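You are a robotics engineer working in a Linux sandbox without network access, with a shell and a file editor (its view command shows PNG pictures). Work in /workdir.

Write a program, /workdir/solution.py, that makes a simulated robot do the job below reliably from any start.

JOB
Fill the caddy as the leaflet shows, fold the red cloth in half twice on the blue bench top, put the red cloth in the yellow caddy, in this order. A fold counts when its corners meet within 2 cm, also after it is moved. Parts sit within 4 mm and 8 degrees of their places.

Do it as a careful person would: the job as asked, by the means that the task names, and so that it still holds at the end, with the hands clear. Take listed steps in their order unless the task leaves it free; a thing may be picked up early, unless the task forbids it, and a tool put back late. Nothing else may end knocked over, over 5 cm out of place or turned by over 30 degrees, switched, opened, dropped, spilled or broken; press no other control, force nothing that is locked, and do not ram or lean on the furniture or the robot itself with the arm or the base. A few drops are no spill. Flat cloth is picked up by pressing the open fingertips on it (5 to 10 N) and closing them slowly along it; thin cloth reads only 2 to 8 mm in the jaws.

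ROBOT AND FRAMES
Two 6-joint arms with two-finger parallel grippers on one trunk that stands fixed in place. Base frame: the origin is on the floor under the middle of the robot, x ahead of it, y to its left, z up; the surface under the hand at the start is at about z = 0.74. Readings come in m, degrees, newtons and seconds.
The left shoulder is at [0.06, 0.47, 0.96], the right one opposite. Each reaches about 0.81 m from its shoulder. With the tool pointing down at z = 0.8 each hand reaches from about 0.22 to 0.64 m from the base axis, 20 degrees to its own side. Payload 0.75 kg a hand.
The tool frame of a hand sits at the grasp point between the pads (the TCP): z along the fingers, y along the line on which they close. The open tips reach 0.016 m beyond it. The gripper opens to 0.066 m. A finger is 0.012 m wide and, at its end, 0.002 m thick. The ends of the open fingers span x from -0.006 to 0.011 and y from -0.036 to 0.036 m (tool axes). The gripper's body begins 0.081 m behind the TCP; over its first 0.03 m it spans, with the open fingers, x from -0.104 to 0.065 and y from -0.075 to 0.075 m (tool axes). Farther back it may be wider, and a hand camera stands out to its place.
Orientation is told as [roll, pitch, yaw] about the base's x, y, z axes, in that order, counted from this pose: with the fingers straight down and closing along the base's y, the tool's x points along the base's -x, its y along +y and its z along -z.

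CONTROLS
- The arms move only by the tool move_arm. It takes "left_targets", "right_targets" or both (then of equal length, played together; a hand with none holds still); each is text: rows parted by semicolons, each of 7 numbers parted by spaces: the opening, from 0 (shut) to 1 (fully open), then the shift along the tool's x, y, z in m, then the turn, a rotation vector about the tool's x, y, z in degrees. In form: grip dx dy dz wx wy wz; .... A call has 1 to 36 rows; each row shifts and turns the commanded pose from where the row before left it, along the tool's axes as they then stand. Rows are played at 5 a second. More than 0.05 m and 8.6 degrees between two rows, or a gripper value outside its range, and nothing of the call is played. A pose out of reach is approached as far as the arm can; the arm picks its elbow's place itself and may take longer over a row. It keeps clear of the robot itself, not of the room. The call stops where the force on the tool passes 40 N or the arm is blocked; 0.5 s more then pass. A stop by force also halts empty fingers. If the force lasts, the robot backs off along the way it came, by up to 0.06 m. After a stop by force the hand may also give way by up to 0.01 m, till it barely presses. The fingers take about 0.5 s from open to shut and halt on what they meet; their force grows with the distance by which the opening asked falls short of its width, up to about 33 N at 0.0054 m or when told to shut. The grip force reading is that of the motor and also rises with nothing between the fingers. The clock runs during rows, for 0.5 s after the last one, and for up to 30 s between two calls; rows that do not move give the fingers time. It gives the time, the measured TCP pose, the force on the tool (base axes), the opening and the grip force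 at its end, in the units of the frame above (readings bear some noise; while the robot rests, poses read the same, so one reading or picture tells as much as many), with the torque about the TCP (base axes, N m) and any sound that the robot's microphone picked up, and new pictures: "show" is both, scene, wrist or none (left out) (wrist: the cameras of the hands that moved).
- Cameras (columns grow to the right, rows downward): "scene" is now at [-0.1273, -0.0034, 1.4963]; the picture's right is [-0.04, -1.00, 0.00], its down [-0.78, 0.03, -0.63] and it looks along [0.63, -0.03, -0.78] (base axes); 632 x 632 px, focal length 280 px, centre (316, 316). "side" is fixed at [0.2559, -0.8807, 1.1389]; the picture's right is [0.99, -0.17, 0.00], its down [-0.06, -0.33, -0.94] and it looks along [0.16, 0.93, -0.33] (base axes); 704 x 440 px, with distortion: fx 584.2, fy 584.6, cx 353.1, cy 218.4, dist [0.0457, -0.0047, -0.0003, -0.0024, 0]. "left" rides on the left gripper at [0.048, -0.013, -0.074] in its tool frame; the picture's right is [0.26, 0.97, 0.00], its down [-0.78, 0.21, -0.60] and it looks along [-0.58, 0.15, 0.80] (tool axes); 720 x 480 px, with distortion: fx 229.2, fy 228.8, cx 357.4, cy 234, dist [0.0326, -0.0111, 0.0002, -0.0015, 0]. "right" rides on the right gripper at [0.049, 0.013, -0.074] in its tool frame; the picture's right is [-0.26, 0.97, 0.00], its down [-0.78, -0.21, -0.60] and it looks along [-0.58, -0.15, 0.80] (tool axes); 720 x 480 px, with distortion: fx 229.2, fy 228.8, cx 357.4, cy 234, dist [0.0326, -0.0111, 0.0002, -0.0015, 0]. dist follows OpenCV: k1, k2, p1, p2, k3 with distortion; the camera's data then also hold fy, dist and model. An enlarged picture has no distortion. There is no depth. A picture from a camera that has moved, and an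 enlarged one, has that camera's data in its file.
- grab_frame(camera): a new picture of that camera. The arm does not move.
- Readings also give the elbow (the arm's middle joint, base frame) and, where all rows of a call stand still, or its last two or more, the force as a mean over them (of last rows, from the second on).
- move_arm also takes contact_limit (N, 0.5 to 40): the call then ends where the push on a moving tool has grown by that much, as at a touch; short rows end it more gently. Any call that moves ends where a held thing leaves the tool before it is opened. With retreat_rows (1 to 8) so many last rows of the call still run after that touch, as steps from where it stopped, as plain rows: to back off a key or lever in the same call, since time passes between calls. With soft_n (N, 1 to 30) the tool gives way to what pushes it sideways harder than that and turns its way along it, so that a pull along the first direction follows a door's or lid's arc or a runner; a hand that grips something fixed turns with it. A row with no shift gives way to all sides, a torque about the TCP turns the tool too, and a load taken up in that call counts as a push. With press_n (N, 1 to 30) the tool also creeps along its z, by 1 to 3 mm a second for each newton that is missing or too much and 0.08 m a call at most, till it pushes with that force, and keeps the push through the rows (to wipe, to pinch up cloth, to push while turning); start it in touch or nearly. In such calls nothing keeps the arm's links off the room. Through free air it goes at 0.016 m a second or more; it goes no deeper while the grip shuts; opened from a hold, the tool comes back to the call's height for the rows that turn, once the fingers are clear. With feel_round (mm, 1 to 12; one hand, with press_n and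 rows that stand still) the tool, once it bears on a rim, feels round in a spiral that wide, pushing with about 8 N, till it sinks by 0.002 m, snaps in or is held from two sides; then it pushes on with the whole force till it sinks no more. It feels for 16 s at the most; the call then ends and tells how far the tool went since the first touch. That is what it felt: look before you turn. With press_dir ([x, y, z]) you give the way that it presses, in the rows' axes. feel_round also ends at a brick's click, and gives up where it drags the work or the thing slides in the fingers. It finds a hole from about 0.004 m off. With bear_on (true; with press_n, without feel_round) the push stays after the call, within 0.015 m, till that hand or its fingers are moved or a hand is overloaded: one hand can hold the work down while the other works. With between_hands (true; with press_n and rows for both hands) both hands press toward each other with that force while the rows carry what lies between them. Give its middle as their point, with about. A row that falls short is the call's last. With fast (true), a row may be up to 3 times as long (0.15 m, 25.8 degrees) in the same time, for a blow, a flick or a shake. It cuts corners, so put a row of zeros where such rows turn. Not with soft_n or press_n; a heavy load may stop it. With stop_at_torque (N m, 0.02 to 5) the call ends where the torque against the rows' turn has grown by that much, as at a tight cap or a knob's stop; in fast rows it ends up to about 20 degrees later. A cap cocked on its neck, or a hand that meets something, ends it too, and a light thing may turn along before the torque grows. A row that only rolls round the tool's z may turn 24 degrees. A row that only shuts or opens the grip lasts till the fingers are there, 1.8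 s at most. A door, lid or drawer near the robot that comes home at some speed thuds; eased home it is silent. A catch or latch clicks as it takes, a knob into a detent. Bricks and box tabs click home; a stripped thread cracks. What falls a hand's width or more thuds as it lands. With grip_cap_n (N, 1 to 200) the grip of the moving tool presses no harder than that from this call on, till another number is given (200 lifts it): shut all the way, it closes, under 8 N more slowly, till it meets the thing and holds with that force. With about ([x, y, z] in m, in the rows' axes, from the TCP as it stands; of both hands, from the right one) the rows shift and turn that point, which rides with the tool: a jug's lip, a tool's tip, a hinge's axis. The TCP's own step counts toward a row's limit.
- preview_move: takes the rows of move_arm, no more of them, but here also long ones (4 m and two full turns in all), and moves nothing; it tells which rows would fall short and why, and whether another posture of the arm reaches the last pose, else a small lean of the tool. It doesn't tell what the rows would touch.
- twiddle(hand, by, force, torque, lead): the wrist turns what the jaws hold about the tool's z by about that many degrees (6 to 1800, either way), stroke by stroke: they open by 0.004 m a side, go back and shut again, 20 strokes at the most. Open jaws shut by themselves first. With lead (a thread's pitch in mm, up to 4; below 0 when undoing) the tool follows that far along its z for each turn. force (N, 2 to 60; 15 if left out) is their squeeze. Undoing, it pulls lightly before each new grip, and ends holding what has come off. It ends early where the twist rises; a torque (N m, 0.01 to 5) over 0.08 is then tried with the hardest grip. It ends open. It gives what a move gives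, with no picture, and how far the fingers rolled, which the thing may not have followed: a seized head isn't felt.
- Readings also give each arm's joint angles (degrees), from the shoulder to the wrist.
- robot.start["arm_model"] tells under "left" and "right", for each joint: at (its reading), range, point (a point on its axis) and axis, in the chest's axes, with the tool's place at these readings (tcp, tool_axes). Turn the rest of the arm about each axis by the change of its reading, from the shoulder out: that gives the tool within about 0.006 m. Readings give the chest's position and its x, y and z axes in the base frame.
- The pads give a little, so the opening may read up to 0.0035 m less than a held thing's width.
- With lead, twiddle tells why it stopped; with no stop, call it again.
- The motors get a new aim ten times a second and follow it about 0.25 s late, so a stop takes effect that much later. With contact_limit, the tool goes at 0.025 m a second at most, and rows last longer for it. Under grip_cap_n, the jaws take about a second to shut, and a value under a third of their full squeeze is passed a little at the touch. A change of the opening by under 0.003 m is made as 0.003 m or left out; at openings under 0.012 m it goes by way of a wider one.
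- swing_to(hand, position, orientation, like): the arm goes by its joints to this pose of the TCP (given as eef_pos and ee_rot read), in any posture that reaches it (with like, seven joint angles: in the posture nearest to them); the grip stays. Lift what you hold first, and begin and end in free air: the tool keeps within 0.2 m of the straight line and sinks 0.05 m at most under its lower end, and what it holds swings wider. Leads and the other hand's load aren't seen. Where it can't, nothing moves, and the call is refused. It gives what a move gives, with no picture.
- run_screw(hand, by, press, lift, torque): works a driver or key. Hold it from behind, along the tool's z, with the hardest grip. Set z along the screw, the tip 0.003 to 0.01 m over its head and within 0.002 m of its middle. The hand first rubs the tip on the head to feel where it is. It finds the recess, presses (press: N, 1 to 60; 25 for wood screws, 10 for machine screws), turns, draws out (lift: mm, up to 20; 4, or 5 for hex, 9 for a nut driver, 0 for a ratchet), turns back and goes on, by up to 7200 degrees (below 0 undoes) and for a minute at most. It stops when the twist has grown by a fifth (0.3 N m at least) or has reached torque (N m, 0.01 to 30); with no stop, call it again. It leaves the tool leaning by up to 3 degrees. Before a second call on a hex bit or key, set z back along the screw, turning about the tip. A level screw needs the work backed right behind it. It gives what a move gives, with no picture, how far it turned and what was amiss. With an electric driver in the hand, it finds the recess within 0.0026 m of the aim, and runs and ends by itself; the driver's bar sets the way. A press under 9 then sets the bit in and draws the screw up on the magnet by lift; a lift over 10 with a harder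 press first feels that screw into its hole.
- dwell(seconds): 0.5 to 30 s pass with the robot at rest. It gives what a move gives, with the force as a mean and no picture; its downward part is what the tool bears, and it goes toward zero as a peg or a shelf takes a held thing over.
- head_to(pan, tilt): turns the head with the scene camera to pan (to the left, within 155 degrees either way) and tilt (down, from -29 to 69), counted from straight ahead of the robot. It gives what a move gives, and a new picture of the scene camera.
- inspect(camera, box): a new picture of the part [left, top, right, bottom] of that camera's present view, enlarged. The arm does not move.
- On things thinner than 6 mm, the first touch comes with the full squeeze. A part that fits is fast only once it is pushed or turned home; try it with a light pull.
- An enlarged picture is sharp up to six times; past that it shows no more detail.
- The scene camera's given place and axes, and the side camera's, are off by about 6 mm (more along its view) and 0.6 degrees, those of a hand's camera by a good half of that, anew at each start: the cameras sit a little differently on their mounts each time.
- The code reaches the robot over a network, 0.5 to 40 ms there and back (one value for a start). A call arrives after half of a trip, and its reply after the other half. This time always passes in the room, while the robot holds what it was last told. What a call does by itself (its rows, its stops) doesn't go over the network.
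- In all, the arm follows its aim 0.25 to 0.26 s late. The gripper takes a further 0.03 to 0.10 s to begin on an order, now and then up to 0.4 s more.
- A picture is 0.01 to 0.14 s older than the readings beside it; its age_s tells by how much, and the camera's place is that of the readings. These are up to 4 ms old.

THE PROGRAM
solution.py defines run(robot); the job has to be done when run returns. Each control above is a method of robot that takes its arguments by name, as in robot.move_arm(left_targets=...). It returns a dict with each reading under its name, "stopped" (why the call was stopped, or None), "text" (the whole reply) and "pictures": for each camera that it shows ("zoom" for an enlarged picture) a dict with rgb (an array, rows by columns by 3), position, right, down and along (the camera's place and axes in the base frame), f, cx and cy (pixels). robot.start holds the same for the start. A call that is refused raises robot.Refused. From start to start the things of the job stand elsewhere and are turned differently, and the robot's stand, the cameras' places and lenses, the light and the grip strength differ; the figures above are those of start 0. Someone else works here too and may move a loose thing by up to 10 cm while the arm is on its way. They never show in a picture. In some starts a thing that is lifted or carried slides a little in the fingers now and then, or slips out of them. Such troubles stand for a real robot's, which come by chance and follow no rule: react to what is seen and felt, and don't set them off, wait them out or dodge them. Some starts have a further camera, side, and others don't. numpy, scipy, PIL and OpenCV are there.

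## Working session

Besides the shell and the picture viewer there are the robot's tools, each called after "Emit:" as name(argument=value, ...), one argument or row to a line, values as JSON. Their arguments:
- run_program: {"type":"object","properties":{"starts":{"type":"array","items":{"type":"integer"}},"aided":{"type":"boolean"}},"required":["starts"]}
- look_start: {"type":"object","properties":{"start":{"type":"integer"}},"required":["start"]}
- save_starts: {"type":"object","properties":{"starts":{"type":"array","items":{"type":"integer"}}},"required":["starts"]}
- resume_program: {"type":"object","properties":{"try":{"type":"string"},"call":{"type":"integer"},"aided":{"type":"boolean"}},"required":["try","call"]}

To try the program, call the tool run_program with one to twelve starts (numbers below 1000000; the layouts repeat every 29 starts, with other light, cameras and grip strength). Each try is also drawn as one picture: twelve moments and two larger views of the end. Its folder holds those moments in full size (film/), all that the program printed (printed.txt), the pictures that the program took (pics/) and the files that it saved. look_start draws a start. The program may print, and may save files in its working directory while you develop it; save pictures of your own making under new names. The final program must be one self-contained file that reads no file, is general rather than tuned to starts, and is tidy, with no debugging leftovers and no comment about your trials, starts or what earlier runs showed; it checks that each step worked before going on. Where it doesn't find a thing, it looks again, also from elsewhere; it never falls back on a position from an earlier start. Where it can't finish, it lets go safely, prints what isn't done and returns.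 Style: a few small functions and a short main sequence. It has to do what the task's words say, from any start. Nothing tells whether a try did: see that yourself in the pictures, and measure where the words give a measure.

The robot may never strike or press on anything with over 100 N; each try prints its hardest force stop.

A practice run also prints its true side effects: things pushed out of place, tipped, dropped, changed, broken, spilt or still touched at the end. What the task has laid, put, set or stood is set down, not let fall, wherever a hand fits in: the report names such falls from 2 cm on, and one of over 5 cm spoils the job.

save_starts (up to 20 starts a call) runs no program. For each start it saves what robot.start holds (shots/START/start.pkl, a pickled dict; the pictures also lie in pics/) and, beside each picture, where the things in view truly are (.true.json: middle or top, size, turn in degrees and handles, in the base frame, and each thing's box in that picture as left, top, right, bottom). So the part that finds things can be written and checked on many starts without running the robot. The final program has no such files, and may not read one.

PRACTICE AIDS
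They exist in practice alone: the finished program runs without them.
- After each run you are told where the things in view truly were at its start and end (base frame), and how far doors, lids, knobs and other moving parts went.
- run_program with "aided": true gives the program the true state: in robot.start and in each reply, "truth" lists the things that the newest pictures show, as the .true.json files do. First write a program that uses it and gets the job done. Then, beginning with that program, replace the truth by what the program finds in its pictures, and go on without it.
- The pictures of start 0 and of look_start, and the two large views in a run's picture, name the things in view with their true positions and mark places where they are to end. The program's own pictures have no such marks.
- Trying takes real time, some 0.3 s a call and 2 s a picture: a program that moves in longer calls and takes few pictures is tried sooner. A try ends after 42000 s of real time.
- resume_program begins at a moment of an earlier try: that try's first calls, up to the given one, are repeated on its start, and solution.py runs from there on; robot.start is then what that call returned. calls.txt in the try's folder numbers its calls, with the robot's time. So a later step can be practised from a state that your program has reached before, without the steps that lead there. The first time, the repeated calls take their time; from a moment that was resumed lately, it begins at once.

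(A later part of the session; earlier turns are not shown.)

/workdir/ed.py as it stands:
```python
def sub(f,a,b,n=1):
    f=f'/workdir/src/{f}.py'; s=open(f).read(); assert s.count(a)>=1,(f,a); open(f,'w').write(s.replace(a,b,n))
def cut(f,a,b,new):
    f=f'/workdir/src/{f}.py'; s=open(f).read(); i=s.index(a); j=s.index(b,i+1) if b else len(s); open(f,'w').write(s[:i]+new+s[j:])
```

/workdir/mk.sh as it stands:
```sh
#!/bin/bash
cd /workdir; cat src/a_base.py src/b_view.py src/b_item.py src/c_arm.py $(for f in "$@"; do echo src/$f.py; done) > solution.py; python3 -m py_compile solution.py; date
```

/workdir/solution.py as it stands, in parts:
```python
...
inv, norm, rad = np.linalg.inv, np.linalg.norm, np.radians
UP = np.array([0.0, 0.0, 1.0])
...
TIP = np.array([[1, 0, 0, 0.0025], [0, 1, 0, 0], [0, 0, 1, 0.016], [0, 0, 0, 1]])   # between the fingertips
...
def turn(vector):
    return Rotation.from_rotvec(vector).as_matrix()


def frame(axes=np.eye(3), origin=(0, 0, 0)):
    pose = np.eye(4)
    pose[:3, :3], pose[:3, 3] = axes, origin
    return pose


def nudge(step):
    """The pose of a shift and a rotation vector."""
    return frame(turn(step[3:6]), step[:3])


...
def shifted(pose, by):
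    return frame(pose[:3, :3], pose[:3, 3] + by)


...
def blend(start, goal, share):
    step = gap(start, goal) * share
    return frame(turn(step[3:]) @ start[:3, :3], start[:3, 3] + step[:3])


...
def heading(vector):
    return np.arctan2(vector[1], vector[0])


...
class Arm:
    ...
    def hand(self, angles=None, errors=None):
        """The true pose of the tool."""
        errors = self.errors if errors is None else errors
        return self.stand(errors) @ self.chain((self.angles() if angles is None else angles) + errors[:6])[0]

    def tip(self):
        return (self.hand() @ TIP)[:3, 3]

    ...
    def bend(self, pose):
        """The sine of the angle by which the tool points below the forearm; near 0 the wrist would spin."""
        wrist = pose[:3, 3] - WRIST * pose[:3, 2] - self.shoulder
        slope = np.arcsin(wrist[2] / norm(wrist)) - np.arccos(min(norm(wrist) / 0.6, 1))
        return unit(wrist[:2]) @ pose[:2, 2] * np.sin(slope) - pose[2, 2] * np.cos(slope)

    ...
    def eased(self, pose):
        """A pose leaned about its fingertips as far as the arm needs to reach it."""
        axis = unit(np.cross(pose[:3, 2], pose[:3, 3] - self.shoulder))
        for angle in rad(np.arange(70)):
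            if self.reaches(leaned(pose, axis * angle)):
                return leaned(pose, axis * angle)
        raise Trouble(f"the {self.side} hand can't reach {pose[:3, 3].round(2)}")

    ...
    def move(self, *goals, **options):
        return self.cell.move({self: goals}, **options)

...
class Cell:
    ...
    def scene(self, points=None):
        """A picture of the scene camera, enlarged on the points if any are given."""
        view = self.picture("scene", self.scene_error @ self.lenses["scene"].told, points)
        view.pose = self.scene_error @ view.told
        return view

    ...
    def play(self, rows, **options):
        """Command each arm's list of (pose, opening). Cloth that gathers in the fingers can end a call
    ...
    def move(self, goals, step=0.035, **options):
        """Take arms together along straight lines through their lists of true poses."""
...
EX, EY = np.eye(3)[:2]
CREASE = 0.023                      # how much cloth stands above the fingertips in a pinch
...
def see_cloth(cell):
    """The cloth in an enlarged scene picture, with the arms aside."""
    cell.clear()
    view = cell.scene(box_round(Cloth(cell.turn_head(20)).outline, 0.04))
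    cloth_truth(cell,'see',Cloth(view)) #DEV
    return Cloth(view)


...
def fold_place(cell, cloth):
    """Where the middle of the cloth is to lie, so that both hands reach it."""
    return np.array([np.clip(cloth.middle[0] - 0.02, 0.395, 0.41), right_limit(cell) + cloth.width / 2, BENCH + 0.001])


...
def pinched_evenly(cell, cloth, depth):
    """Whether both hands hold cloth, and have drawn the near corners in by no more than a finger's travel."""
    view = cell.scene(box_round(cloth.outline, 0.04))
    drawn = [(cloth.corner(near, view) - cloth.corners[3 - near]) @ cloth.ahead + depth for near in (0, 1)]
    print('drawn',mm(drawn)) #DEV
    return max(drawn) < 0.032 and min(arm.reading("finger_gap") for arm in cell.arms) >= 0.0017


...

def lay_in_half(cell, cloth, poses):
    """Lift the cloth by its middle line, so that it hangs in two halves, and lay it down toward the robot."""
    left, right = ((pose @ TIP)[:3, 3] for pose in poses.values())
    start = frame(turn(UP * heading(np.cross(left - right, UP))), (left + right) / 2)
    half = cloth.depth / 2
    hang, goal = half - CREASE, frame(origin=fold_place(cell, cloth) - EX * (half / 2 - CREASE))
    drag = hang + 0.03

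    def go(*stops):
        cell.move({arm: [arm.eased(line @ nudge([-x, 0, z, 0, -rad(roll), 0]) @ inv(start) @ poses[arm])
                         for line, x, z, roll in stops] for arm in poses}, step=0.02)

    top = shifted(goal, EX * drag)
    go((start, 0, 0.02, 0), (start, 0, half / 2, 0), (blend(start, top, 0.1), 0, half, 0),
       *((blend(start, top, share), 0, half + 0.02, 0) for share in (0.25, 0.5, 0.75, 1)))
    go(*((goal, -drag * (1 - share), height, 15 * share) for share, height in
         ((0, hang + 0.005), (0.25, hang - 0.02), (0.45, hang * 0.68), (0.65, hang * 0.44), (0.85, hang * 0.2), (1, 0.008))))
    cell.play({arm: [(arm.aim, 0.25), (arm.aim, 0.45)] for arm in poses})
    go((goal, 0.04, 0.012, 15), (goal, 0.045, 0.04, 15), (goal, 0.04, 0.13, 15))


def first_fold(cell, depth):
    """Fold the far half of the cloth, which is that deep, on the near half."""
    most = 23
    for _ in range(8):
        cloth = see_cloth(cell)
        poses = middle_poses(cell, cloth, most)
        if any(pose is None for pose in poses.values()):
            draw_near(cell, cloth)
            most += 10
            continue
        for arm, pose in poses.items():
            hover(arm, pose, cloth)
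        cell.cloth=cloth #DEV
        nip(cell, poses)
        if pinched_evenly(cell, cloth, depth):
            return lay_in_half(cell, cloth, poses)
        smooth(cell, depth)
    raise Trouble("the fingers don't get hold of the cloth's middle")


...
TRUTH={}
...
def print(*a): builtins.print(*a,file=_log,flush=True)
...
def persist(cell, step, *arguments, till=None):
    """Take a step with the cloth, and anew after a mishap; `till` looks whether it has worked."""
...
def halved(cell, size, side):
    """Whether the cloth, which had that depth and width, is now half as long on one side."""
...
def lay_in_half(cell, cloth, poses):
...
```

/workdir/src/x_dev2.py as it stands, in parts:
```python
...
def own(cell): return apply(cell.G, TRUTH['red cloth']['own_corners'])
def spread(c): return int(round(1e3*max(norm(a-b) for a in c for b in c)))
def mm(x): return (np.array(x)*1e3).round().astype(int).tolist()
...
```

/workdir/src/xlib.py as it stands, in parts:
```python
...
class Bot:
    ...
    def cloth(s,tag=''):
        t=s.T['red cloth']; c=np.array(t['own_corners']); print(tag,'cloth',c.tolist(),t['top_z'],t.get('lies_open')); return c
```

```bash
cd /workdir && cat src/a_base.py src/c_arm.py
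```

```text
"""Fill the sampling caddy, fold the cloth twice and lay it in the caddy.

Poses are 4 x 4 matrices in the base frame; lengths are in metres.
"""
import collections
import contextlib
import itertools
import re

import cv2
import numpy as np
from scipy.spatial.transform import Rotation

inv, norm, rad = np.linalg.inv, np.linalg.norm, np.radians
UP = np.array([0.0, 0.0, 1.0])
DOWN = np.diag([-1.0, 1.0, -1.0])   # the tool's axes with the fingers straight down
TIP = np.array([[1, 0, 0, 0.0025], [0, 1, 0, 0], [0, 0, 1, 0.016], [0, 0, 0, 1]])   # between the fingertips
BENCH = 0.74
RIM = 0.034                         # height of the caddy's block of holes
WALL = 0.0255                       # height of the caddy's walls
FLOOR = 0.005                       # height of the caddy's floor
BAY = np.array([-0.028, 0, FLOOR])  # the middle of the caddy's open bay
HOLES = {                           # x, y and radius in the caddy's frame, as the leaflet shows
    "red": (0.1, -0.099, 0.0185), "green": (0.1, -0.052, 0.0185),
    "blue": (0.1, -0.005, 0.0185), "purple": (0.1, 0.042, 0.0185),
    "spirit": (0.1, 0.079, 0.0134), "thermometer": (0.0825, 0.109, 0.0077),
    "marker": (0.1175, 0.109, 0.0077)}


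class Trouble(Exception):
    """A step did not work."""


# ---------------------------------------------------------------- geometry

def turn(vector):
    return Rotation.from_rotvec(vector).as_matrix()


def frame(axes=np.eye(3), origin=(0, 0, 0)):
    pose = np.eye(4)
    pose[:3, :3], pose[:3, 3] = axes, origin
    return pose


def nudge(step):
    """The pose of a shift and a rotation vector."""
    return frame(turn(step[3:6]), step[:3])


def twist(pose):
    return np.r_[pose[:3, 3], Rotation.from_matrix(pose[:3, :3]).as_rotvec()]


def apply(pose, points):
    return np.asarray(points) @ pose[:3, :3].T + pose[:3, 3]


def apply_each(poses, edges):
    return np.einsum("kij,snj->skni", poses[:, :3, :3], edges) + poses[:, None, :3, 3]


def shifted(pose, by):
    return frame(pose[:3, :3], pose[:3, 3] + by)


def gap(start, goal):
    """Shift and rotation vector from one pose to another, in base axes."""
    return np.r_[(goal - start)[:3, 3], twist(goal @ inv(start))[3:]]


def blend(start, goal, share):
    step = gap(start, goal) * share
    return frame(turn(step[3:]) @ start[:3, :3], start[:3, 3] + step[:3])


def unit(vector):
    return vector / (norm(vector, axis=-1, keepdims=True) + 1e-12)


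def heading(vector):
    return np.arctan2(vector[1], vector[0])


def along(angle):
    return np.array([np.cos(angle), np.sin(angle), 0.0])


def tool_pose(point, yaw, tilt=0.0):
    """The fingers lean from straight down toward `yaw` and close level, across it."""
    return frame(turn(UP * yaw) @ turn([0, -tilt, 0]) @ DOWN, point)


def tip_pose(point, yaw, tilt=0.0, roll=0.0):
    """The same with the fingertips at the point, and rolled about the level line along `yaw`."""
    return frame(turn(along(yaw) * roll) @ tool_pose(point, yaw, tilt)[:3, :3], point) @ inv(TIP)


def leaned(pose, spin):
    """A tool's pose turned about its fingertips."""
    tips = pose @ TIP
    return frame(turn(spin) @ tips[:3, :3], tips[:3, 3]) @ inv(TIP)


def on_bench(point, yaw=0.0):
    return frame(turn(UP * yaw), (point[0], point[1], BENCH))


def slopes(function, at):
    """The value of a function and its Jacobian."""
    value = function(at)
    return value, np.stack([(function(at + 1e-5 * e) - value) / 1e-5 for e in np.eye(len(at))], 1)


# ---------------------------------------------------------------- the arms

JOINTS = [0, 1, 3, 4, 5, 6]
STRETCH = 0.588                     # the wrist's greatest working distance from the shoulder
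STIFFNESS = np.array([43, 150, 130, 10, 37, 10])   # of the joints, N m per radian
WRIST = 0.2                         # from the wrist to the TCP


class Arm:
    """One arm. It learns how the true hand differs from the readings and makes up for friction."""

    def __init__(self, cell, side):
        self.cell, self.side = cell, side
        model, chest = cell.reply["arm_model"][side], np.array(cell.reply["chest position"])
        self.pivots = np.array(model["point"])[JOINTS] + chest
        self.axes = unit(np.array(model["axis"])[JOINTS])
        self.zero = rad(model["at"])[JOINTS]
        self.limits = rad(model["range"])[JOINTS]
        self.rest = frame(Rotation.from_matrix(np.transpose(model["tool_axes"])).as_matrix(), model["tcp"] + chest)
        self.shoulder = self.pivots[1]
        self.aim = self.read()
        self.mount = inv(self.aim) @ cell.lenses[side].told
        # Errors: six joint offsets, the camera's mount, and the arm's place in the scene camera's frame.
        self.errors = np.zeros(16)
        self.doubt = np.diag(np.square([0.01, 0.012, 0.02, 0.04, 0.03, 0.04, *MOUNT_SPREAD, 0.008, 0.008, 0.002, 0.01]))
        self.leaning = np.zeros(6)  # the way each joint moved last
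        self.stopped = False
        self.grip = 1.0
        self.held = None            # the pose of a held part in the tool's frame

    def reading(self, name):
        return self.cell.reply[f"{self.side}_{name}"]

    def read(self):
        axes = Rotation.from_euler("xyz", self.reading("ee_rot"), degrees=True).as_matrix()
        return frame(axes @ DOWN, self.reading("eef_pos"))

    def chain(self, angles):
        """The tool's pose at these joint angles, and its Jacobian."""
        pose, pivots, axes = np.eye(4), [], []
        for pivot, axis, spin in zip(self.pivots, self.axes, turn(self.axes * (angles - self.zero)[:, None])):
            pivots.append(apply(pose, pivot))
            axes.append(pose[:3, :3] @ axis)
            pose = pose @ frame(spin, pivot - spin @ pivot)
        pose = pose @ self.rest
        return pose, np.c_[np.cross(axes, pose[:3, 3] - pivots), axes].T

    def solve(self, goal, angles):
        """Joint angles near the given ones that reach the goal, or come within a centimetre of it."""
        for damping in np.repeat([1e-6, 1e-3], 30):
            pose, jacobian = self.chain(angles)
            miss = gap(pose, goal)
            if norm(miss) < 2e-5:
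                return angles
            step = np.linalg.solve(jacobian.T @ jacobian + damping * np.eye(6), jacobian.T @ miss)
            angles = angles + step * min(1, 0.3 / norm(step))
        if norm(miss) > 0.01:
            raise Trouble(f"the {self.side} hand can't reach {goal[:3, 3].round(2)}")
        return angles

    def angles(self):
        return self.solve(self.read(), rad(self.reading("joint angles"))[JOINTS])

    def stand(self, errors):
        return frame(turn(UP * errors[15]), errors[12:15] + self.shoulder) @ frame(origin=-self.shoulder)

    def hand(self, angles=None, errors=None):
        """The true pose of the tool."""
        errors = self.errors if errors is None else errors
        return self.stand(errors) @ self.chain((self.angles() if angles is None else angles) + errors[:6])[0]

    def tip(self):
        return (self.hand() @ TIP)[:3, 3]

    def eye(self, angles=None, errors=None):
        """The true pose of the hand's camera."""
        return self.hand(angles, errors) @ self.mount @ nudge((self.errors if errors is None else errors)[6:12])

    def motors(self, goal, near):
        """The joint readings at which the tool truly is at the goal."""
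        return self.solve(inv(self.stand(self.errors)) @ goal, near + self.errors[:6]) - self.errors[:6]

    def learn(self, mismatch, noise):
        """Update the errors so that a measurement's mismatch shrinks (a Kalman step)."""
        miss, slope = slopes(mismatch, self.errors)
        gain = self.doubt @ slope.T @ inv(slope @ self.doubt @ slope.T + noise)
        self.errors = self.errors - gain @ miss
        self.doubt = self.doubt - gain @ slope @ self.doubt + np.diag([1e-6] * 6 + [0] * 10)

    def learn_eye(self, eye, information):
        angles = self.angles()
        self.learn(lambda errors: twist(inv(eye) @ self.eye(angles, errors)),
                   inv(information + np.eye(6)) + np.diag(np.repeat([0.0008, 0.0025], 3) ** 2))

    def lag(self, angles, leaning):
        """How far the joints rest from their aims, by weight and by friction."""
        lever = norm(self.chain(angles)[0][:2, 3] - self.shoulder[:2]) - 0.05 * abs(np.sin(angles[[1, 2, 4]].sum()))
        sag = np.array([0, 2.8 * lever, 0.35, 0, 0, 0])
        return rad(sag - leaning * np.array([0.13, 0.15 + 1.8 * lever, 0.55, 0.2, 0.3, 0.25]))

    def bearing(self, point):
        return heading(point - self.shoulder)

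    def stretch(self, pose):
        return norm(pose[:3, 3] - WRIST * pose[:3, 2] - self.shoulder)

    def reaches(self, pose):
        return self.stretch(pose) <= STRETCH

    def bend(self, pose):
        """The sine of the angle by which the tool points below the forearm; near 0 the wrist would spin."""
        wrist = pose[:3, 3] - WRIST * pose[:3, 2] - self.shoulder
        slope = np.arcsin(wrist[2] / norm(wrist)) - np.arccos(min(norm(wrist) / 0.6, 1))
        return unit(wrist[:2]) @ pose[:2, 2] * np.sin(slope) - pose[2, 2] * np.cos(slope)

    def least_tilt(self, point):
        """The least lean from straight down with which the tool reaches a point (inf: it can't)."""
        return next((tilt for tilt in rad(np.arange(0, 71, 2))
                     if self.reaches(tool_pose(point, self.bearing(point), tilt))), np.inf)

    def raised(self, pose, height):
        """A pose lifted by some height, and drawn toward the shoulder as far as the arm needs."""
        pose = shifted(pose, UP * height)
        while not self.reaches(pose):
            pose = shifted(pose, -0.005 * along(self.bearing(pose[:3, 3])))
        return pose

    def eased(self, pose):
        """A pose leaned about its fingertips as far as the arm needs to reach it."""
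        axis = unit(np.cross(pose[:3, 2], pose[:3, 3] - self.shoulder))
        for angle in rad(np.arange(70)):
            if self.reaches(leaned(pose, axis * angle)):
                return leaned(pose, axis * angle)
        raise Trouble(f"the {self.side} hand can't reach {pose[:3, 3].round(2)}")

    def aims(self, path):
        """The poses to command so that the tool truly follows a path."""
        angles = self.angles()
        bias = 0 if self.stopped else angles - self.solve(self.aim, angles) - self.lag(angles, self.leaning)
        aims = []
        for pose in path:
            ahead = self.motors(pose, angles)
            self.leaning = np.where(np.abs(ahead - angles) > rad(0.04), np.sign(ahead - angles), self.leaning)
            angles = ahead
            aims.append(self.chain(angles - self.lag(angles, self.leaning) - bias)[0])
        return aims

    def move(self, *goals, **options):
        return self.cell.move({self: goals}, **options)

    def settle(self, goal, within=0.002, tries=4):
        for _ in range(tries):
            if norm(gap(self.hand(), goal) * np.repeat([1, 0.1], 3)) < within:
                break
            self.move(goal)

    def jaws(self, *openings, **options):
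        """Work the fingers, one row for each opening, while the tool stays."""
        return self.cell.play({self: [(self.aim, opening) for opening in openings]}, **options)

    def loaded(self, aim, force):
        """The aim with which the soft joints push by a further force."""
        angles = self.solve(aim, self.angles())
        return self.chain(angles + force @ self.chain(angles)[1][:3] / STIFFNESS)[0]

    def press(self, pose, newtons, way=-UP):
        """Bear on the bench with the fingertips of a pose, learning where it is. Gives the aim without the push."""
        for _ in range(5):
            self.settle(shifted(pose, -way * 0.012), 0.003)
            self.move(pose, step=0.004)
            light = self.aim
            self.touched=self.hand() #DEV
            self.cell.play({self: [(self.loaded(light, way * newtons * share), self.grip) for share in (0.4, 0.7, 1, 1)]})
            angles, miss = self.angles(), (self.hand() - pose) @ TIP
            print('felt',way[1:],mm(miss[:3,3]),self.reading('force')) #DEV
            self.learn(lambda errors: way @ ((self.hand(angles, errors) - pose) @ TIP)[:3, 3:], [[0.001 ** 2]])
            if abs(way @ miss[:3, 3]) < 0.0025:
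                return light
            self.cell.play({self: [(light, self.grip)]})
        raise Trouble(f"the {self.side} hand doesn't find the bench")

    def creep(self, point, shift):
        """Shift a point of the tool by a few millimetres, without reversing the shoulder or elbow.
        Gives the shift that is due."""
        angles = self.angles()
        pose, jacobian = self.chain(angles + self.errors[:6])
        lever = jacobian[:3] + np.cross(jacobian[3:].T, pose[:3, :3] @ point).T
        step = np.linalg.solve(jacobian, [0, 0, shift[2], 0, 0, 0])
        onward = np.where(np.isin(range(6), (1, 2)) & (step * self.leaning < 0), 0, step)
        if 0.4 * shift[2] ** 2 < lever[2] @ onward * shift[2] < 2 * shift[2] ** 2:
            step = onward
        sideways = lever[:2, [0, 4]]
        step[[0, 4]] += np.linalg.solve(sideways.T @ sideways + 0.005 * np.eye(2), sideways.T @ (shift - lever @ step)[:2])
        before, self.leaning = self.leaning, np.where(np.abs(step) > rad(0.03), np.sign(step), self.leaning)
        slack = 0.8 * (self.lag(angles, before) - self.lag(angles, self.leaning))
        self.cell.play({self: [(self.chain(self.solve(self.aim, angles) + step + slack)[0], self.grip)]})
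        return lever @ step

    def posture(self, goal):
        """The joint readings for a pose, with the elbow up and all joints within their ranges."""
        side = 1 if self.side == "left" else -1
        bearing = self.bearing(goal[:3, 3])
        spin = (bearing - heading(goal[:3, 1]) + 1.5 * np.pi) % (2 * np.pi) - np.pi
        angles = self.motors(goal, np.array([-side * bearing, 0.4, 1.3, 0, 1.2, -side * spin]))
        if np.any(np.abs(angles - self.limits.mean(1)) > np.diff(self.limits)[:, 0] / 2 - rad(4)):
            raise Trouble(f"the {self.side} arm has no posture for {goal[:3, 3].round(2)}")
        return angles

    def swing(self, goal):
        """Go through free air to a pose, by the joints; this also tells the arm's aim anew."""
        angles = self.posture(goal)
        self.leaning = np.sign(angles - self.angles())
        aim = self.chain(angles - self.lag(angles, self.leaning))[0]
        euler = Rotation.from_matrix(aim[:3, :3] @ DOWN).as_euler("xyz", degrees=True)
        try:
            self.cell.call("swing_to", hand=self.side, position=aim[:3, 3].tolist(), orientation=euler.tolist(),
                           like=np.insert(np.degrees(angles), 2, 0).tolist())
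            self.aim, self.stopped = aim, False
        except self.cell.robot.Refused:
            self.carry(goal)

    def carry(self, goal):
        """Go gently to a pose by the joints, never below the lower end."""
        start, end = self.angles(), self.posture(goal)
        count = int(np.abs(end - start).max() / rad(5)) + 2
        path = [self.hand(angles) for angles in np.linspace(start, end, count)]
        low = min(path[0][2, 3], goal[2, 3])
        self.move(*(shifted(pose, UP * max(0, low - pose[2, 3])) for pose in path[1:]))

    def park(self):
        side = 1 if self.side == "left" else -1
        aside = tool_pose((0.27, 0.62 * side, 1.08), rad(35 * side))
        if norm(gap(self.hand(), aside)[:3]) > 0.05:
            self.swing(aside)

    def look(self, points=None):
        """A picture of the hand's camera, enlarged on the points if any are given."""
        view = self.cell.picture(self.side, self.eye(), points)
        view.pose = self.eye()
        return view

    def sight_fingers(self):
        """Learn how the camera sits, from the open fingers in its picture. Tells whether they were seen clearly."""
        x, information, met = fit_fingers(self.look(), self.mount)
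        print('fingers',self.side,met.mean().round(2),(x*U).round(1)) #DEV
        if met.mean() > 0.7:
            self.learn(lambda errors: errors[6:12] - x, inv(information + np.eye(6)) + np.diag(np.square(MOUNT_SPREAD / 6)))
        return met.mean() > 0.7

    def sight(self, points=None, least=80):
        """Measure the camera's pose on the caddy, and learn from it if at least so many edges are met."""
        view, caddy, fresh = self.look(points), self.cell.caddy, self.doubt[3:6, 3:6].trace() > 1e-3
        if fresh:
            spins = turn(rad(list(itertools.product(range(-8, 9), range(-8, 9), range(-6, 7, 2)))))
            seen = best_overlap(view, np.array([view.pose @ frame(s) @ inv(view.pose) @ caddy for s in spins]))
            view.pose = caddy @ inv(seen) @ view.pose
        eye, information, met = fit_caddy(view, caddy)
        print('calib',self.side,met.sum(),(gap(view.pose,eye)*U).round(1)) #DEV
        if met.sum() >= least and (fresh or norm(gap(view.pose, eye)[:3]) < 0.025):
            self.learn_eye(eye, information)


def short_rows(rows):
    """Each arm's list of (pose, opening), with long steps cut into those that a call allows."""
    short, aims = {arm: [] for arm in rows}, [arm.aim for arm in rows]
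    for row in zip(*rows.values()):
        steps = [gap(aim, pose) for aim, (pose, _) in zip(aims, row)]
        parts = 1 + int(max(max(norm(step[:3]) / 0.049, norm(step[3:]) / rad(8.4)) for step in steps))
        for arm, aim, (pose, opening) in zip(rows, aims, row):
            short[arm] += [(blend(aim, pose, (i + 1) / parts), opening) for i in range(parts)]
        aims = [pose for pose, _ in row]
    return short


def row_text(aim, rows):
    steps = [twist(inv(a) @ b) * np.repeat([1, 180 / np.pi], 3) for a, b in itertools.pairwise([aim, *(pose for pose, _ in rows)])]
    return ";".join(" ".join(f"{value:.5f}" for value in [opening, *step]) for step, (_, opening) in zip(steps, rows))


class Cell:
    """The robot and what it knows of the bench."""

    def __init__(self, robot):
        self.robot, self.reply = robot, robot.start
        self.lenses = {name: View(picture) for name, picture in robot.start["pictures"].items()}
        self.left, self.right = self.arms = [Arm(self, side) for side in ("left", "right")]
        self.scene_error = np.eye(4)
        self.caddy = None           # its pose

    def call(self, control, **arguments):
        reply = getattr(self.robot, control)(**arguments)
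        if "left_eef_pos" in reply:
            self.reply = reply
        return reply

    def picture(self, camera, pose, points):
        if points is None:
            return View(self.call("grab_frame", camera=camera)["pictures"][camera])
        self.lenses[camera].pose = pose
        return View(self.call("inspect", camera=camera, box=self.lenses[camera].box(points))["pictures"]["zoom"])

    def scene(self, points=None):
        """A picture of the scene camera, enlarged on the points if any are given."""
        view = self.picture("scene", self.scene_error @ self.lenses["scene"].told, points)
        view.pose = self.scene_error @ view.told
        return view

    def clear(self):
        """Take the empty hands out of the scene camera's view."""
        for arm in self.arms:
            if arm.grip > 0:
                arm.park()

    def turn_head(self, pan):
        """Turn the scene camera, which keeps the error of its mount. Gives its picture."""
        before, view = self.lenses["scene"].told, View(self.call("head_to", pan=pan, tilt=50)["pictures"]["scene"])
        self.scene_error = view.told @ inv(before) @ self.scene_error @ before @ inv(view.told)
        self.lenses["scene"], view.pose = view, self.scene_error @ view.told
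        return view

    def play(self, rows, **options):
        """Command each arm's list of (pose, opening). Cloth that gathers in the fingers can end a call
        as if it had left them; then the rest is played anew."""
        for _ in range(20):
            rows = short_rows(rows)
            count = min(36, *map(len, rows.values()))
            reply = self.call("move_arm", **options,
                              **{f"{arm.side}_targets": row_text(arm.aim, rows[arm][:count]) for arm in rows})
            stop = reply["stopped"]
            for arm in rows:
                aim, arm.grip = rows[arm][count - 1]
                arm.aim, arm.stopped = arm.read() if stop else aim, bool(stop)
            if stop and ("left the tool" not in stop or any(arm.held is not None for arm in rows)):
                raise Trouble(stop)
            done = min(int(re.search(r"\d+", stop)[0]), count) - 1 if stop else count
            rows = {arm: todo[done:] for arm, todo in rows.items()}
            if not all(rows.values()):
                return
        raise Trouble("the cloth keeps slipping")

    def move(self, goals, step=0.035, **options):
        """Take arms together along straight lines through their lists of true poses."""
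        paths, starts = {arm: [] for arm in goals}, [arm.hand() for arm in goals]
        for ends in zip(*goals.values()):
            steps = [gap(a, b) for a, b in zip(starts, ends)]
            parts = 1 + int(max(max(norm(s[:3]) / step, norm(s[3:]) / rad(7)) for s in steps))
            for arm, a, b in zip(goals, starts, ends):
                paths[arm] += [blend(a, b, (i + 1) / parts) for i in range(parts)]
            starts = ends
        return self.play({arm: [(aim, arm.grip) for aim in arm.aims(path)] for arm, path in paths.items()}, **options)


def caddy_corners(caddy, margin=0.0):
    return apply(caddy, list(itertools.product((-0.13 - margin, 0.13 + margin), (-0.124 - margin, 0.124 + margin), (0, RIM))))


def survey(cell):
    """Find the caddy, and level the scene camera on it."""
    cell.clear()
    for pan in (0, -20, 20):
        with contextlib.suppress(Trouble):
            seen = find_caddy(cell.scene(caddy_corners(spot_caddy(cell.turn_head(pan)), 0.05)))
            cell.caddy = on_bench(seen[:3, 3], heading(seen[:, 0]))
            cell.scene_error = cell.caddy @ inv(seen) @ cell.scene_error
            return
    raise Trouble("the caddy isn't seen")


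def calibrate(arm):
    """Look at the fingers, and at the caddy from several postures, to learn the arm's errors."""
    middle, mount_known = arm.cell.caddy[:3, 3], False
    bearing, distance = arm.bearing(middle), min(norm((middle - arm.shoulder)[:2]), 0.68)
    arm.jaws(1)
    for height, back, swerve, spin in ((0.28, 0.1, 0, 0), (0.2, 0.06, 0.12, -50), (0.2, 0.06, -0.12, 50), (0.24, 0.2, 0, 0)):
        point = on_bench(arm.shoulder + along(bearing + swerve) * (distance - back))[:3, 3] + UP * height
        tilt = max(min(np.arctan2(norm((middle - point)[:2]), height) - rad(25), rad(36)), arm.least_tilt(point))
        arm.swing(tool_pose(point, heading(middle - point), tilt) @ frame(turn(UP * rad(spin))))
        mount_known = mount_known or arm.sight_fingers()
        arm.sight(caddy_corners(arm.cell.caddy, 0.04) if arm.doubt[3:6, 3:6].trace() < 1e-3 else None)
```

```bash
cd /workdir && cat src/x_dev.py src/x_dev2.py src/x_resume.py; cat src/e_haul.py
```

```text
import pickle
np.set_printoptions(precision=3,suppress=True,linewidth=170)
TRUTH={}
import builtins
_log=open('log.txt','w')
def print(*a): builtins.print(*a,file=_log,flush=True)
_call=Cell.call
def _note(r):
    for t in r.get('truth') or []: TRUTH[t['name']+('T' if 'top' in t else '')]=t
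def _spy(self,control,**a):
    r=_call(self,control,**a); _note(r)
    if r.get('stopped'): print('STOP',r['time_s'],r['stopped'])
    extra=[l for l in r['text'].split('\n') if not l.startswith(('left_','right_','time_s','chest','head pan','truth','left joints','right joints','stopped','stops so')) and l.strip()]
    if extra and control in ('move_arm','swing_to'): print('TEXT',r.get('time_s'),' | '.join(extra)[:260])
    return r
Cell.call=_spy
U=np.repeat([1e3,57.3],3)
LAYS=np.array([[0.455, -0.2, 0.384, 0.258], [0.51, -0.227, 0.398, 0.266], [0.509, -0.284, 0.399, 0.239], [0.534, -0.249, 0.385, 0.236], [0.44, -0.045, 0.404, 0.432], [0.511, -0.257, 0.401, 0.272], [0.56, -0.494, 0.455, 0.02], [0.455, -0.35, 0.384, 0.06], [0.557, -0.21, 0.459, 0.298], [0.496, -0.358, 0.41, 0.104], [0.455, -0.2, 0.41, 0.204], [0.471, -0.299, 0.384, 0.208], [0.474, -0.45, 0.415, 0.072], [0.505, -0.15, 0.447, 0.284], [0.455, -0.3, 0.387, 0.146], [0.487, -0.394, 0.405, 0.165], [0.507, -0.344, 0.383, 0.118], [0.455, -0.2, 0.415, 0.232], [0.51, -0.259, 0.407, 0.264], [0.481, -0.324, 0.418, 0.088], [0.539, -0.256, 0.397, 0.171], [0.447, -0.406, 0.377, 0.079], [0.526, -0.317, 0.388, 0.114], [0.48, -0.354, 0.385, 0.134], [0.483, -0.216, 0.386, 0.219], [0.455, -0.2, 0.403, 0.221], [0.473, -0.22, 0.414, 0.266], [0.488, -0.237, 0.413, 0.227], [0.565, -0.34, 0.419, 0.154]])
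def layout():
    return int(np.argmin(norm(LAYS-[*TRUTH['yellow caddy']['centre'][:2],*TRUTH['red cloth']['centre'][:2]],axis=1)))
def say(arm,tag='',goal=None):
    H=arm.hand()
    print(tag,arm.side[0],'t',arm.cell.reply['time_s'],H[:3,3],'' if goal is None else (gap(goal,H)*U).round(1),'F',arm.reading('force'),'gap',arm.reading('finger_gap'),arm.reading('gripper_force'))
def to_scene(cell):
    t=TRUTH['yellow caddy']; return cell.caddy@inv(frame(turn(UP*rad(t['yaw'])),(*t['centre'][:2],BENCH)))
def cloth_old(cell,tag='',pic=True):
    if not hasattr(cell,'cbox'):
        m=np.array(TRUTH['red cloth']['centre']); cell.cbox=m+np.array([[-.2,.25,0],[.2,-.25,0],[.2,.25,.12],[-.2,-.25,0]])
    if pic: cell.scene(cell.cbox)
    t=TRUTH['red cloth']; c=apply(cell.G,t['own_corners'])
    print(tag,'cloth',(c-[0,0,.74]).__mul__(1000).round().astype(int).tolist(),t['top_z'],t.get('lies_open')); return c

def guarded(f):
    def run(robot):
        try: f(robot)
        except Exception:
            import traceback; print(traceback.format_exc()[-700:])
    return run
N={'purple':'purple capped bottle','blue':'blue capped bottle','green':'green capped bottle','red':'red capped bottle','spirit':'small spirit bottle','thermometer':'thermometer case','marker':'black labelling marker'}
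D=[]
def keep(tag,v,arm,part,**more):
    D.append(dict(tag=tag,k=part.name,rgb=cv2.imencode('.png',v.rgb.astype(np.uint8))[1],pose=v.pose,focal=v.focal,centre=v.centre,dist=v.dist,hand=arm.hand(),truth=dict(TRUTH.get(N[part.name],{})),caddy=arm.cell.caddy,**more))
    pickle.dump(D[-1],open('d.pkl','ab'))
def err(cell,part,pose):
    t=TRUTH.get(N[part.name])
    if not t: return ''
    return ((apply(pose,UP*part.height/2)-apply(cell.G,t['centre']))*1e3).round(1),round((np.degrees(heading(pose[:,0])-heading(cell.G[:,0]))-t['yaw']+90+180)%360-180),t['tilt']
def again(robot):
    """pop the next queued experiment and rebuild the cell of its try"""
    import os,types
    jobs=eval(open('/workdir/queue.txt').read())
    here=np.array(robot.start['left_joint angles']); t=robot.start['time_s']
    for i,(name,kw) in enumerate(jobs):
        if not any(abs(float(l.split()[1])-t)<.11 and 'swing_to' in l for l in open(f'/workdir/runs/{name}/calls.txt') if l[0].isdigit()): continue
        try: os.close(os.open(f'/workdir/q/{i}',os.O_CREAT|os.O_EXCL)); break
        except FileExistsError: pass
    print('JOB',i,name,kw)
    s=pickle.load(open(f"/workdir/runs/{kw.pop('state',name)}/{kw.pop('file','state')}.pkl","rb"))
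    first=s.get('start') or pickle.load(open(f"/workdir/shots/{name.split('start')[1]}/start.pkl",'rb'))
    cell=Cell(types.SimpleNamespace(start=first)); cell.robot,cell.reply,cell.first,cell.more=robot,robot.start,first,s.get('more',{}); _note(first)
    cell.caddy,cell.G,cell.scene_error=s['caddy'],s['G'],s['se']
    for a,e in zip(cell.arms,s['errors']): a.errors,a.doubt,a.aim,a.leaning=e; a.grip=.45
    cell.lenses['scene']=View(cell.call('head_to',pan=s.get('pan',0),tilt=50)['pictures']['scene'])
    return cell,kw
V=dict(off=.0035,tilt=6,most=41,skip=0,tab=.024,gx=.06,hz=.003,hn=4,ex=.008,ey=.002)
def own(cell): return apply(cell.G, TRUTH['red cloth']['own_corners'])
def spread(c): return int(round(1e3*max(norm(a-b) for a in c for b in c)))
def mm(x): return (np.array(x)*1e3).round().astype(int).tolist()
def cloth_truth(cell,tag,seen=None,pic=False,F=None):
    if not TRUTH: return
    if pic:
        m=apply(cell.G,TRUTH['red cloth']['centre']); t=cell.left.tip(); m=(m+t)/2 if t[2]<1.06 else m; m[2]=.8; cell.scene(m+np.array([[-.15,.25,-.06],[.15,-.25,0],[.15,.2,.14],[-.15,-.25,-.06]]))
    c=own(cell); t=TRUTH['red cloth']
    print('C',tag,cell.reply['time_s'],mm(c[0]-[0,0,BENCH]),'rel',mm(c[1:]-c[0]),'S',spread(c),'pairs',spread(c[[0,3]]),spread(c[[1,2]]),t['top_z'],t['lies_open'],
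      '' if F is None else ('inF',mm(apply(inv(F),c)[:,:2].mean(0)),mm(apply(inv(F),apply(cell.G,t['corners']))[:,:2])))
    if seen is not None: print('  seen',mm((seen.corners-apply(cell.G,t['corners'])[[np.argmin(norm(apply(cell.G,t['corners'])-k,axis=1)) for k in seen.corners]])[:,:2]),'box-own',mm((seen.corner(0)-c[0])[:2]),mm((seen.corner(1)-c[1])[:2]),'size',mm([seen.depth,seen.width]),round(np.degrees(heading(seen.ahead))))
def intool(arm):
    if TRUTH: print('  tool',mm(apply(inv(arm.hand()@TIP),own(arm.cell))),arm.reading('finger_gap'),arm.reading('gripper_force'))
def caddy_truth(cell,pose):
    if not TRUTH: return
    t=TRUTH['yellow caddyT']; T=cell.G@frame(turn(UP*rad(t['yaw'])),(*t['top'][:2],BENCH))@frame(origin=(.028,0,0))
    print('caddy',T[:2,3],t['yaw'],'off plan',(gap(pose,T)*U).round()[[0,1,5]],'seen',(gap(T,cell.caddy)*U).round()[[0,1,5]],[np.r_[e[0],e[2]].round().astype(int).tolist() for p in PARTS for e in [err(cell,p,seat(T,p))] if e])
def begin(robot,arms=(0,1)):
    cell=Cell(robot); _note(robot.start); k=layout(); survey(cell); cell.G=to_scene(cell)
    for i in arms: calibrate(cell.arms[i]); cell.arms[i].park()
    return cell,k
def save(cell,name='state'):
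    if not TRUTH: return
    cell.clear(); cell.left.swing(tool_pose((0.27,0.62,1.085),rad(35))); print('SAVE',name,cell.reply['time_s']); pickle.dump(dict(start=getattr(cell,'first',cell.robot.start),more=getattr(cell,'more',{}),errors=[(a.errors,a.doubt,a.aim,a.leaning) for a in cell.arms],caddy=cell.caddy,G=cell.G,se=cell.scene_error,pan=round(cell.reply['head pan, tilt'][0]/10)*10),open(name+'.pkl','wb'))
def start_no(robot):
    import glob
    for f in glob.glob('/workdir/shots/*/start.pkl'):
        s=pickle.load(open(f,'rb'))
        if s['left_joint angles']==robot.start['left_joint angles'] and np.allclose(s['pictures']['scene']['position'],robot.start['pictures']['scene']['position'],atol=1e-5): return int(f.split('/')[-2])
    return -1
def inF(cell,tag,F,pic=False):
    if not TRUTH: return
    if pic: cell.scene(apply(F,[[-.18,.03,0],[.05,-.42,0],[.05,.03,.2],[-.18,-.42,0]]))
    c=apply(inv(F),own(cell)); print('F',tag,mm(c[[0,3,1,2]]),'d',mm((c[[0,3]].mean(0)-c[[1,2]].mean(0))[:2]),'S',spread(c),cell.left.reading('finger_gap'))
def ab(cell,poses):
    if not TRUTH: return
    cell.view=cell.scene(box_round(cell.cloth.outline,.04)); c=own(cell); out=[]
    for arm,n,f in ((cell.left,0,3),(cell.right,1,2)):
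        u=unit(c[f]-c[n]); t=arm.tip(); out.append(np.array([(t-c[n])@u,(c[f]-t)@u]))
    return np.array(out)
def pack(v): return dict(rgb=cv2.imencode('.png',v.rgb.astype(np.uint8))[1],pose=v.pose,focal=v.focal,centre=v.centre,dist=v.dist)
def pinch_note(cell,poses,A):
    if not TRUTH: return
    C=ab(cell,poses)
    print('Q',*[f"| t{np.degrees(np.arccos(-poses[a][2,2])):.0f} {mm(A[i,0]-A[i,1])} {mm(A[i]-C[i])} ={mm(C[i,0]-C[i,1])} g{a.reading('finger_gap')*1e4:.0f}" for i,a in enumerate(poses)])
    pickle.dump(dict(before=pack(cell.cloth.view),after=pack(cell.view),tips=[a.tip() for a in poses],own=own(cell),A=A,C=C,gaps=[a.reading('finger_gap') for a in poses]),open('pinch.pkl','ab'))
_run=run
def run(robot):
    if robot.start['time_s']<1: return _run(robot)
    cell,kw=again(robot)
    for a in cell.arms: a.grip=1
    V.update(kw.get('V',{}))
    try: exec(kw['do'])
    except Exception:
        import traceback; print(traceback.format_exc()[-600:])
# ---------------------------------------------------------------- sliding the caddy

BERTH = on_bench((0.4, -0.16))      # where the left hand reaches the caddy's bay, clear of the parts
PIVOT = frame(origin=(0.06, 0, 0))  # the filled caddy turns most readily about this point
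WALL_GRIPS = np.array([             # in the caddy's frame; none leans over the parts
    tip_pose((x, y, 0.013 + 0.008 * np.sin(tilt)), yaw, tilt)
    for xs, ys, yaws, tilts in [([-0.128], (-0.08, 0, 0.06), (90, -90), (0, 15, 30)),
                                ((-0.085, -0.04), (-0.122, 0.122), [0], (0, 15, 30)),
                                ([-0.04], (-0.122, 0.122), [180], [0]), ([-0.08], (-0.122, 0.122), [180], (0, 15))]
    for x, y, yaw, tilt in itertools.product(xs, ys, rad(yaws), rad(tilts))])


def find_clutter(cell):
    """Points of the bench that something other than the filled caddy covers."""
    view = overview(cell)
    covered = np.float32(colours(view) != "bench")
    own = [caddy_corners(cell.caddy, 0.008), *(corners_round(part, seat(cell.caddy, part), 0.005) for part in PARTS)]
    for points in own:
        cv2.fillConvexPoly(covered, cv2.convexHull(view.pixel(points).astype(np.int32)), 0)
    points = np.array(list(itertools.product(np.arange(0.18, 0.76, 0.01), np.arange(-0.8, 0.3, 0.01), [BENCH])))
    return points[sample(cv2.blur(covered, (5, 5)), view.pixel(points)[None])[0] > 0.6]


def routes(start, goal):
    """Ways for the caddy, as poses a short step apart: its pivot goes by a third place, and it turns on the way."""
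    (first, last), yaw = ((pose @ PIVOT)[:2, 3] for pose in (start, goal)), heading(start[:, 0])
    spin = heading((inv(start) @ goal)[:, 0])
    places = [first, last, *itertools.product((0.42, 0.46, 0.5), (min(first[1], last[1]) - 0.04, (first[1] + last[1]) / 2))]
    spins = [spin] if abs(spin) < rad(140) else [spin, spin - 2 * np.pi * np.sign(spin)]
    for spin, via, share in itertools.product(spins, places, (0, 0.5, 1)):
        stops, steps = np.array([[*first, yaw], [*via, yaw + spin * share], [*last, yaw + spin]]), []
        for a, b in itertools.pairwise(stops):
            steps += list(np.linspace(a, b, int(np.ceil(norm((b - a) / [0.02, 0.02, rad(7)]))), endpoint=False))
        yield np.array([on_bench(step, step[2]) @ inv(PIVOT) for step in steps + [stops[-1]]])


def grip_costs(arm, route):
    """For each step of a route and each wall grip: how hard it wrings the fingers; inf where the arm can't follow."""
    hands = route[:, None] @ WALL_GRIPS
    points, wrists = hands[..., :3, 3], hands[..., :3, 3] - WRIST * hands[..., :3, 2]
    stretch, outward = norm(wrists - arm.shoulder, axis=-1), unit((wrists - arm.shoulder)[..., :2])
    lean, spin = ((hands[..., :2, 2] * outward).sum(-1), np.cross(hands[..., :3, 1], UP)[..., :2])
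    fine = ((0.22 + 0.5 * lean < stretch) & (stretch < 0.575) & ((spin * outward).sum(-1) > np.cos(rad(150)))
            & (np.minimum(points, (points + wrists) / 2)[..., 0] > 0.29))
    weights = apply_each(route, np.array([[[0.04, 0, 0]]]))[0, :, 0]
    shifts, turns = np.diff(weights, axis=0), np.diff(np.unwrap([heading(pose[:, 0]) for pose in route]))
    lengths = np.hypot(norm(shifts, axis=1), 0.1 * turns)[:, None]
    torques = 0.1 ** 2 * turns[:, None] + np.cross(weights[1:, None] - points[1:], shifts[:, None])[..., 2]
    return np.where(fine[1:] & fine[:-1], lengths * (1 + np.abs(lean[1:]) + (torques / lengths / 0.08) ** 4), np.inf)


def plan_haul(arm, route, clutter):
    """The cost of a route with its best grips, the first of these, and the part of the route that it serves."""
    totals, lasts = np.zeros(len(WALL_GRIPS)), np.zeros(len(WALL_GRIPS), int)
    for costs in grip_costs(arm, route)[::-1]:
        change = totals > totals.min() + 0.5
        totals, lasts = costs + np.where(change, totals.min() + 0.5, totals), np.where(change, 1, lasts + 1)
    swept = (np.abs(apply_each(inv(route), clutter[None])[0, ..., :2]) < 0.145).all(-1).any(0)
    return totals.min() + 0.05 * swept.sum(), WALL_GRIPS[totals.argmin()], route[:lasts[totals.argmin()] + 1]


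def haul(cell, goal):
    """Slide the caddy to a pose by its wall."""
    arm, clutter = cell.right, find_clutter(cell)
    for _ in range(8):
        if norm(gap(cell.caddy, goal) / np.repeat([0.02, rad(10)], 3)) < 1:
            return
        cost, grip, route = min((plan_haul(arm, route, clutter) for route in routes(cell.caddy, goal)), key=lambda plan: plan[0])
        print('haul',round(cost,2),len(route),grip[:3,3],np.degrees([heading(grip[:,1])-np.pi/2,np.arccos(-grip[2,2])]).round(),route[-1][:2,3],round(np.degrees(heading(route[-1][:,0])))) #DEV
        if cost == np.inf:
            break
        try:
            slide_by_wall(arm, route @ grip)
        except Trouble as trouble:
            print(f"{trouble}; trying again")
        arm.jaws(0.2, 0.3)
        arm.move(arm.raised(arm.hand(), 0.04), arm.raised(arm.hand(), 0.15), step=0.02)
        survey(cell)
        caddy_truth(cell,route[-1]) #DEV
    raise Trouble("the caddy doesn't slide to its place")


def slide_by_wall(arm, hands):
    """Pinch the caddy's wall with the first of these poses and go slowly through the others, bearing some weight."""
    arm.swing(arm.raised(hands[0], 0.16))
    arm.jaws(0.3)
    arm.sight(least=40)
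    arm.move(arm.raised(hands[0], 0.04))
    arm.settle(arm.raised(hands[0], 0.025), 0.003)
    arm.move(hands[0], step=0.008)
    arm.jaws(0.22, 0.16, 0.1, 0, 0, grip_cap_n=200)
    say(arm,'wall',hands[0]) #DEV
    if not 0.002 < arm.reading("finger_gap") < 0.009:
        raise Trouble("the fingers missed the caddy's wall")
    arm.move(*(shifted(blend(a, b, share), UP * 0.004) for a, b in itertools.pairwise(hands) for share in (1 / 3, 2 / 3, 1)))
    say(arm,'hauled',hands[-1]) #DEV
```

```bash
cd /workdir && cat > /tmp/e.py <<'EOF'
from ed import *
cut('f_fold','def lay_in_half(','def first_fold(','''def lay_in_half(cell, cloth, poses):
    """Lift the cloth by its middle line, so that it hangs in two halves, and draw it over the bench toward the robot."""
    left, right = ((pose @ TIP)[:3, 3] for pose in poses.values())
    start = frame(turn(UP * heading(np.cross(left - right, UP))), (left + right) / 2)
    half = cloth.depth / 2
    hang, goal = half - CREASE, frame(origin=fold_place(cell, cloth) - EX * (half / 2 - CREASE))
    drag, most_roll = hang + 0.075, {cell.left: 20, cell.right: 45}

    def go(*stops):
        cell.move({arm: [arm.eased(line @ nudge([-x, 0, z, 0, -rad(min(roll, most_roll[arm])), 0]) @ inv(start) @ poses[arm])
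                         for line, x, z, roll in stops] for arm in poses}, step=0.02)

    top = shifted(goal, EX * drag)
    go((start, 0, 0.02, 0), (start, 0, half / 2, 0), (blend(start, top, 0.1), 0, half, 5),
       *((blend(start, top, share), 0, half + 0.02, 45 * share) for share in (0.25, 0.5, 0.75, 1)))
    lnote(cell,'hang') #DEV
    go(*((goal, -drag * (1 - share), height, roll) for share, height, roll in
         ((0, hang + 0.01, 45), (0.25, hang - 0.008, 45), (0.65, hang * 0.8, 35), (0.8, hang * 0.6, 28),
          (0.92, hang * 0.33, 20), (1, 0.008, 15))))
    lnote(cell,'down') #DEV
    cell.play({arm: [(arm.aim, 0.25), (arm.aim, 0.45)] for arm in poses})
    go((goal, 0.04, 0.012, 15), (goal, 0.045, 0.04, 15), (goal, 0.04, 0.13, 15))


''')
sub('f_fold','max(drawn) < 0.032','max(drawn) < 0.028')
EOF
PYTHONPATH=/workdir python3 /tmp/e.py; cat ed.py; cat >> src/x_dev2.py <<'EOF'
def lnote(cell,tag):
    if not TRUTH: return
    cell.scene([[.28,-.03,.74],[.6,-.03,.74],[.55,.25,.92],[.28,.25,.74]]); c=own(cell); l,r=cell.left.tip(),cell.right.tip()
    print('L',tag,'left',mm(c[0]-l),mm(c[3]-l),'right',mm(c[1]-r),mm(c[2]-r),'pairs',spread(c[[0,3]]),spread(c[[1,2]]),'bend',[round(a.bend(a.hand()),2) for a in cell.arms])
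EOF
cat > src/j2.py <<'EOF'
# first fold only
def fill(cell): pass
def fold(cell):
    flat = see_cloth(cell)
    size = np.array([flat.depth, flat.width])
    persist(cell, first_fold, flat.depth, till=lambda: halved(cell, size, 0))
    raise KeyError('END')
EOF
./mk.sh d_fill e_haul f_fold x_dev x_dev2 g_main j2; grep -n "def lay_in_half" -A26 solution.py | head -40
```

```text
def sub(f,a,b,n=1):
    f=f'/workdir/src/{f}.py'; s=open(f).read(); assert s.count(a)>=1,(f,a); open(f,'w').write(s.replace(a,b,n))
def cut(f,a,b,new):
    f=f'/workdir/src/{f}.py'; s=open(f).read(); i=s.index(a); j=s.index(b,i+1) if b else len(s); open(f,'w').write(s[:i]+new+s[j:])
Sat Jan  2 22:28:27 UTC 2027
1427:def lay_in_half(cell, cloth, poses):
1428-    """Lift the cloth by its middle line, so that it hangs in two halves, and draw it over the bench toward the robot."""
1429-    left, right = ((pose @ TIP)[:3, 3] for pose in poses.values())
1430-    start = frame(turn(UP * heading(np.cross(left - right, UP))), (left + right) / 2)
1431-    half = cloth.depth / 2
1432-    hang, goal = half - CREASE, frame(origin=fold_place(cell, cloth) - EX * (half / 2 - CREASE))
1433-    drag, most_roll = hang + 0.075, {cell.left: 20, cell.right: 45}
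1434-
1435-    def go(*stops):
1436-        cell.move({arm: [arm.eased(line @ nudge([-x, 0, z, 0, -rad(min(roll, most_roll[arm])), 0]) @ inv(start) @ poses[arm])
1437-                         for line, x, z, roll in stops] for arm in poses}, step=0.02)
1438-
1439-    top = shifted(goal, EX * drag)
1440-    go((start, 0, 0.02, 0), (start, 0, half / 2, 0), (blend(start, top, 0.1), 0, half, 5),
1441-       *((blend(start, top, share), 0, half + 0.02, 45 * share) for share in (0.25, 0.5, 0.75, 1)))
1442-    lnote(cell,'hang') #DEV
1443-    go(*((goal, -drag * (1 - share), height, roll) for share, height, roll in
1444-         ((0, hang + 0.01, 45), (0.25, hang - 0.008, 45), (0.65, hang * 0.8, 35), (0.8, hang * 0.6, 28),
1445-          (0.92, hang * 0.33, 20), (1, 0.008, 15))))
1446-    lnote(cell,'down') #DEV
1447-    cell.play({arm: [(arm.aim, 0.25), (arm.aim, 0.45)] for arm in poses})
1448-    go((goal, 0.04, 0.012, 15), (goal, 0.045, 0.04, 15), (goal, 0.04, 0.13, 15))
1449-
1450-
1451-def first_fold(cell, depth):
1452-    """Fold the far half of the cloth, which is that deep, on the near half."""
1453-    most = 23
```

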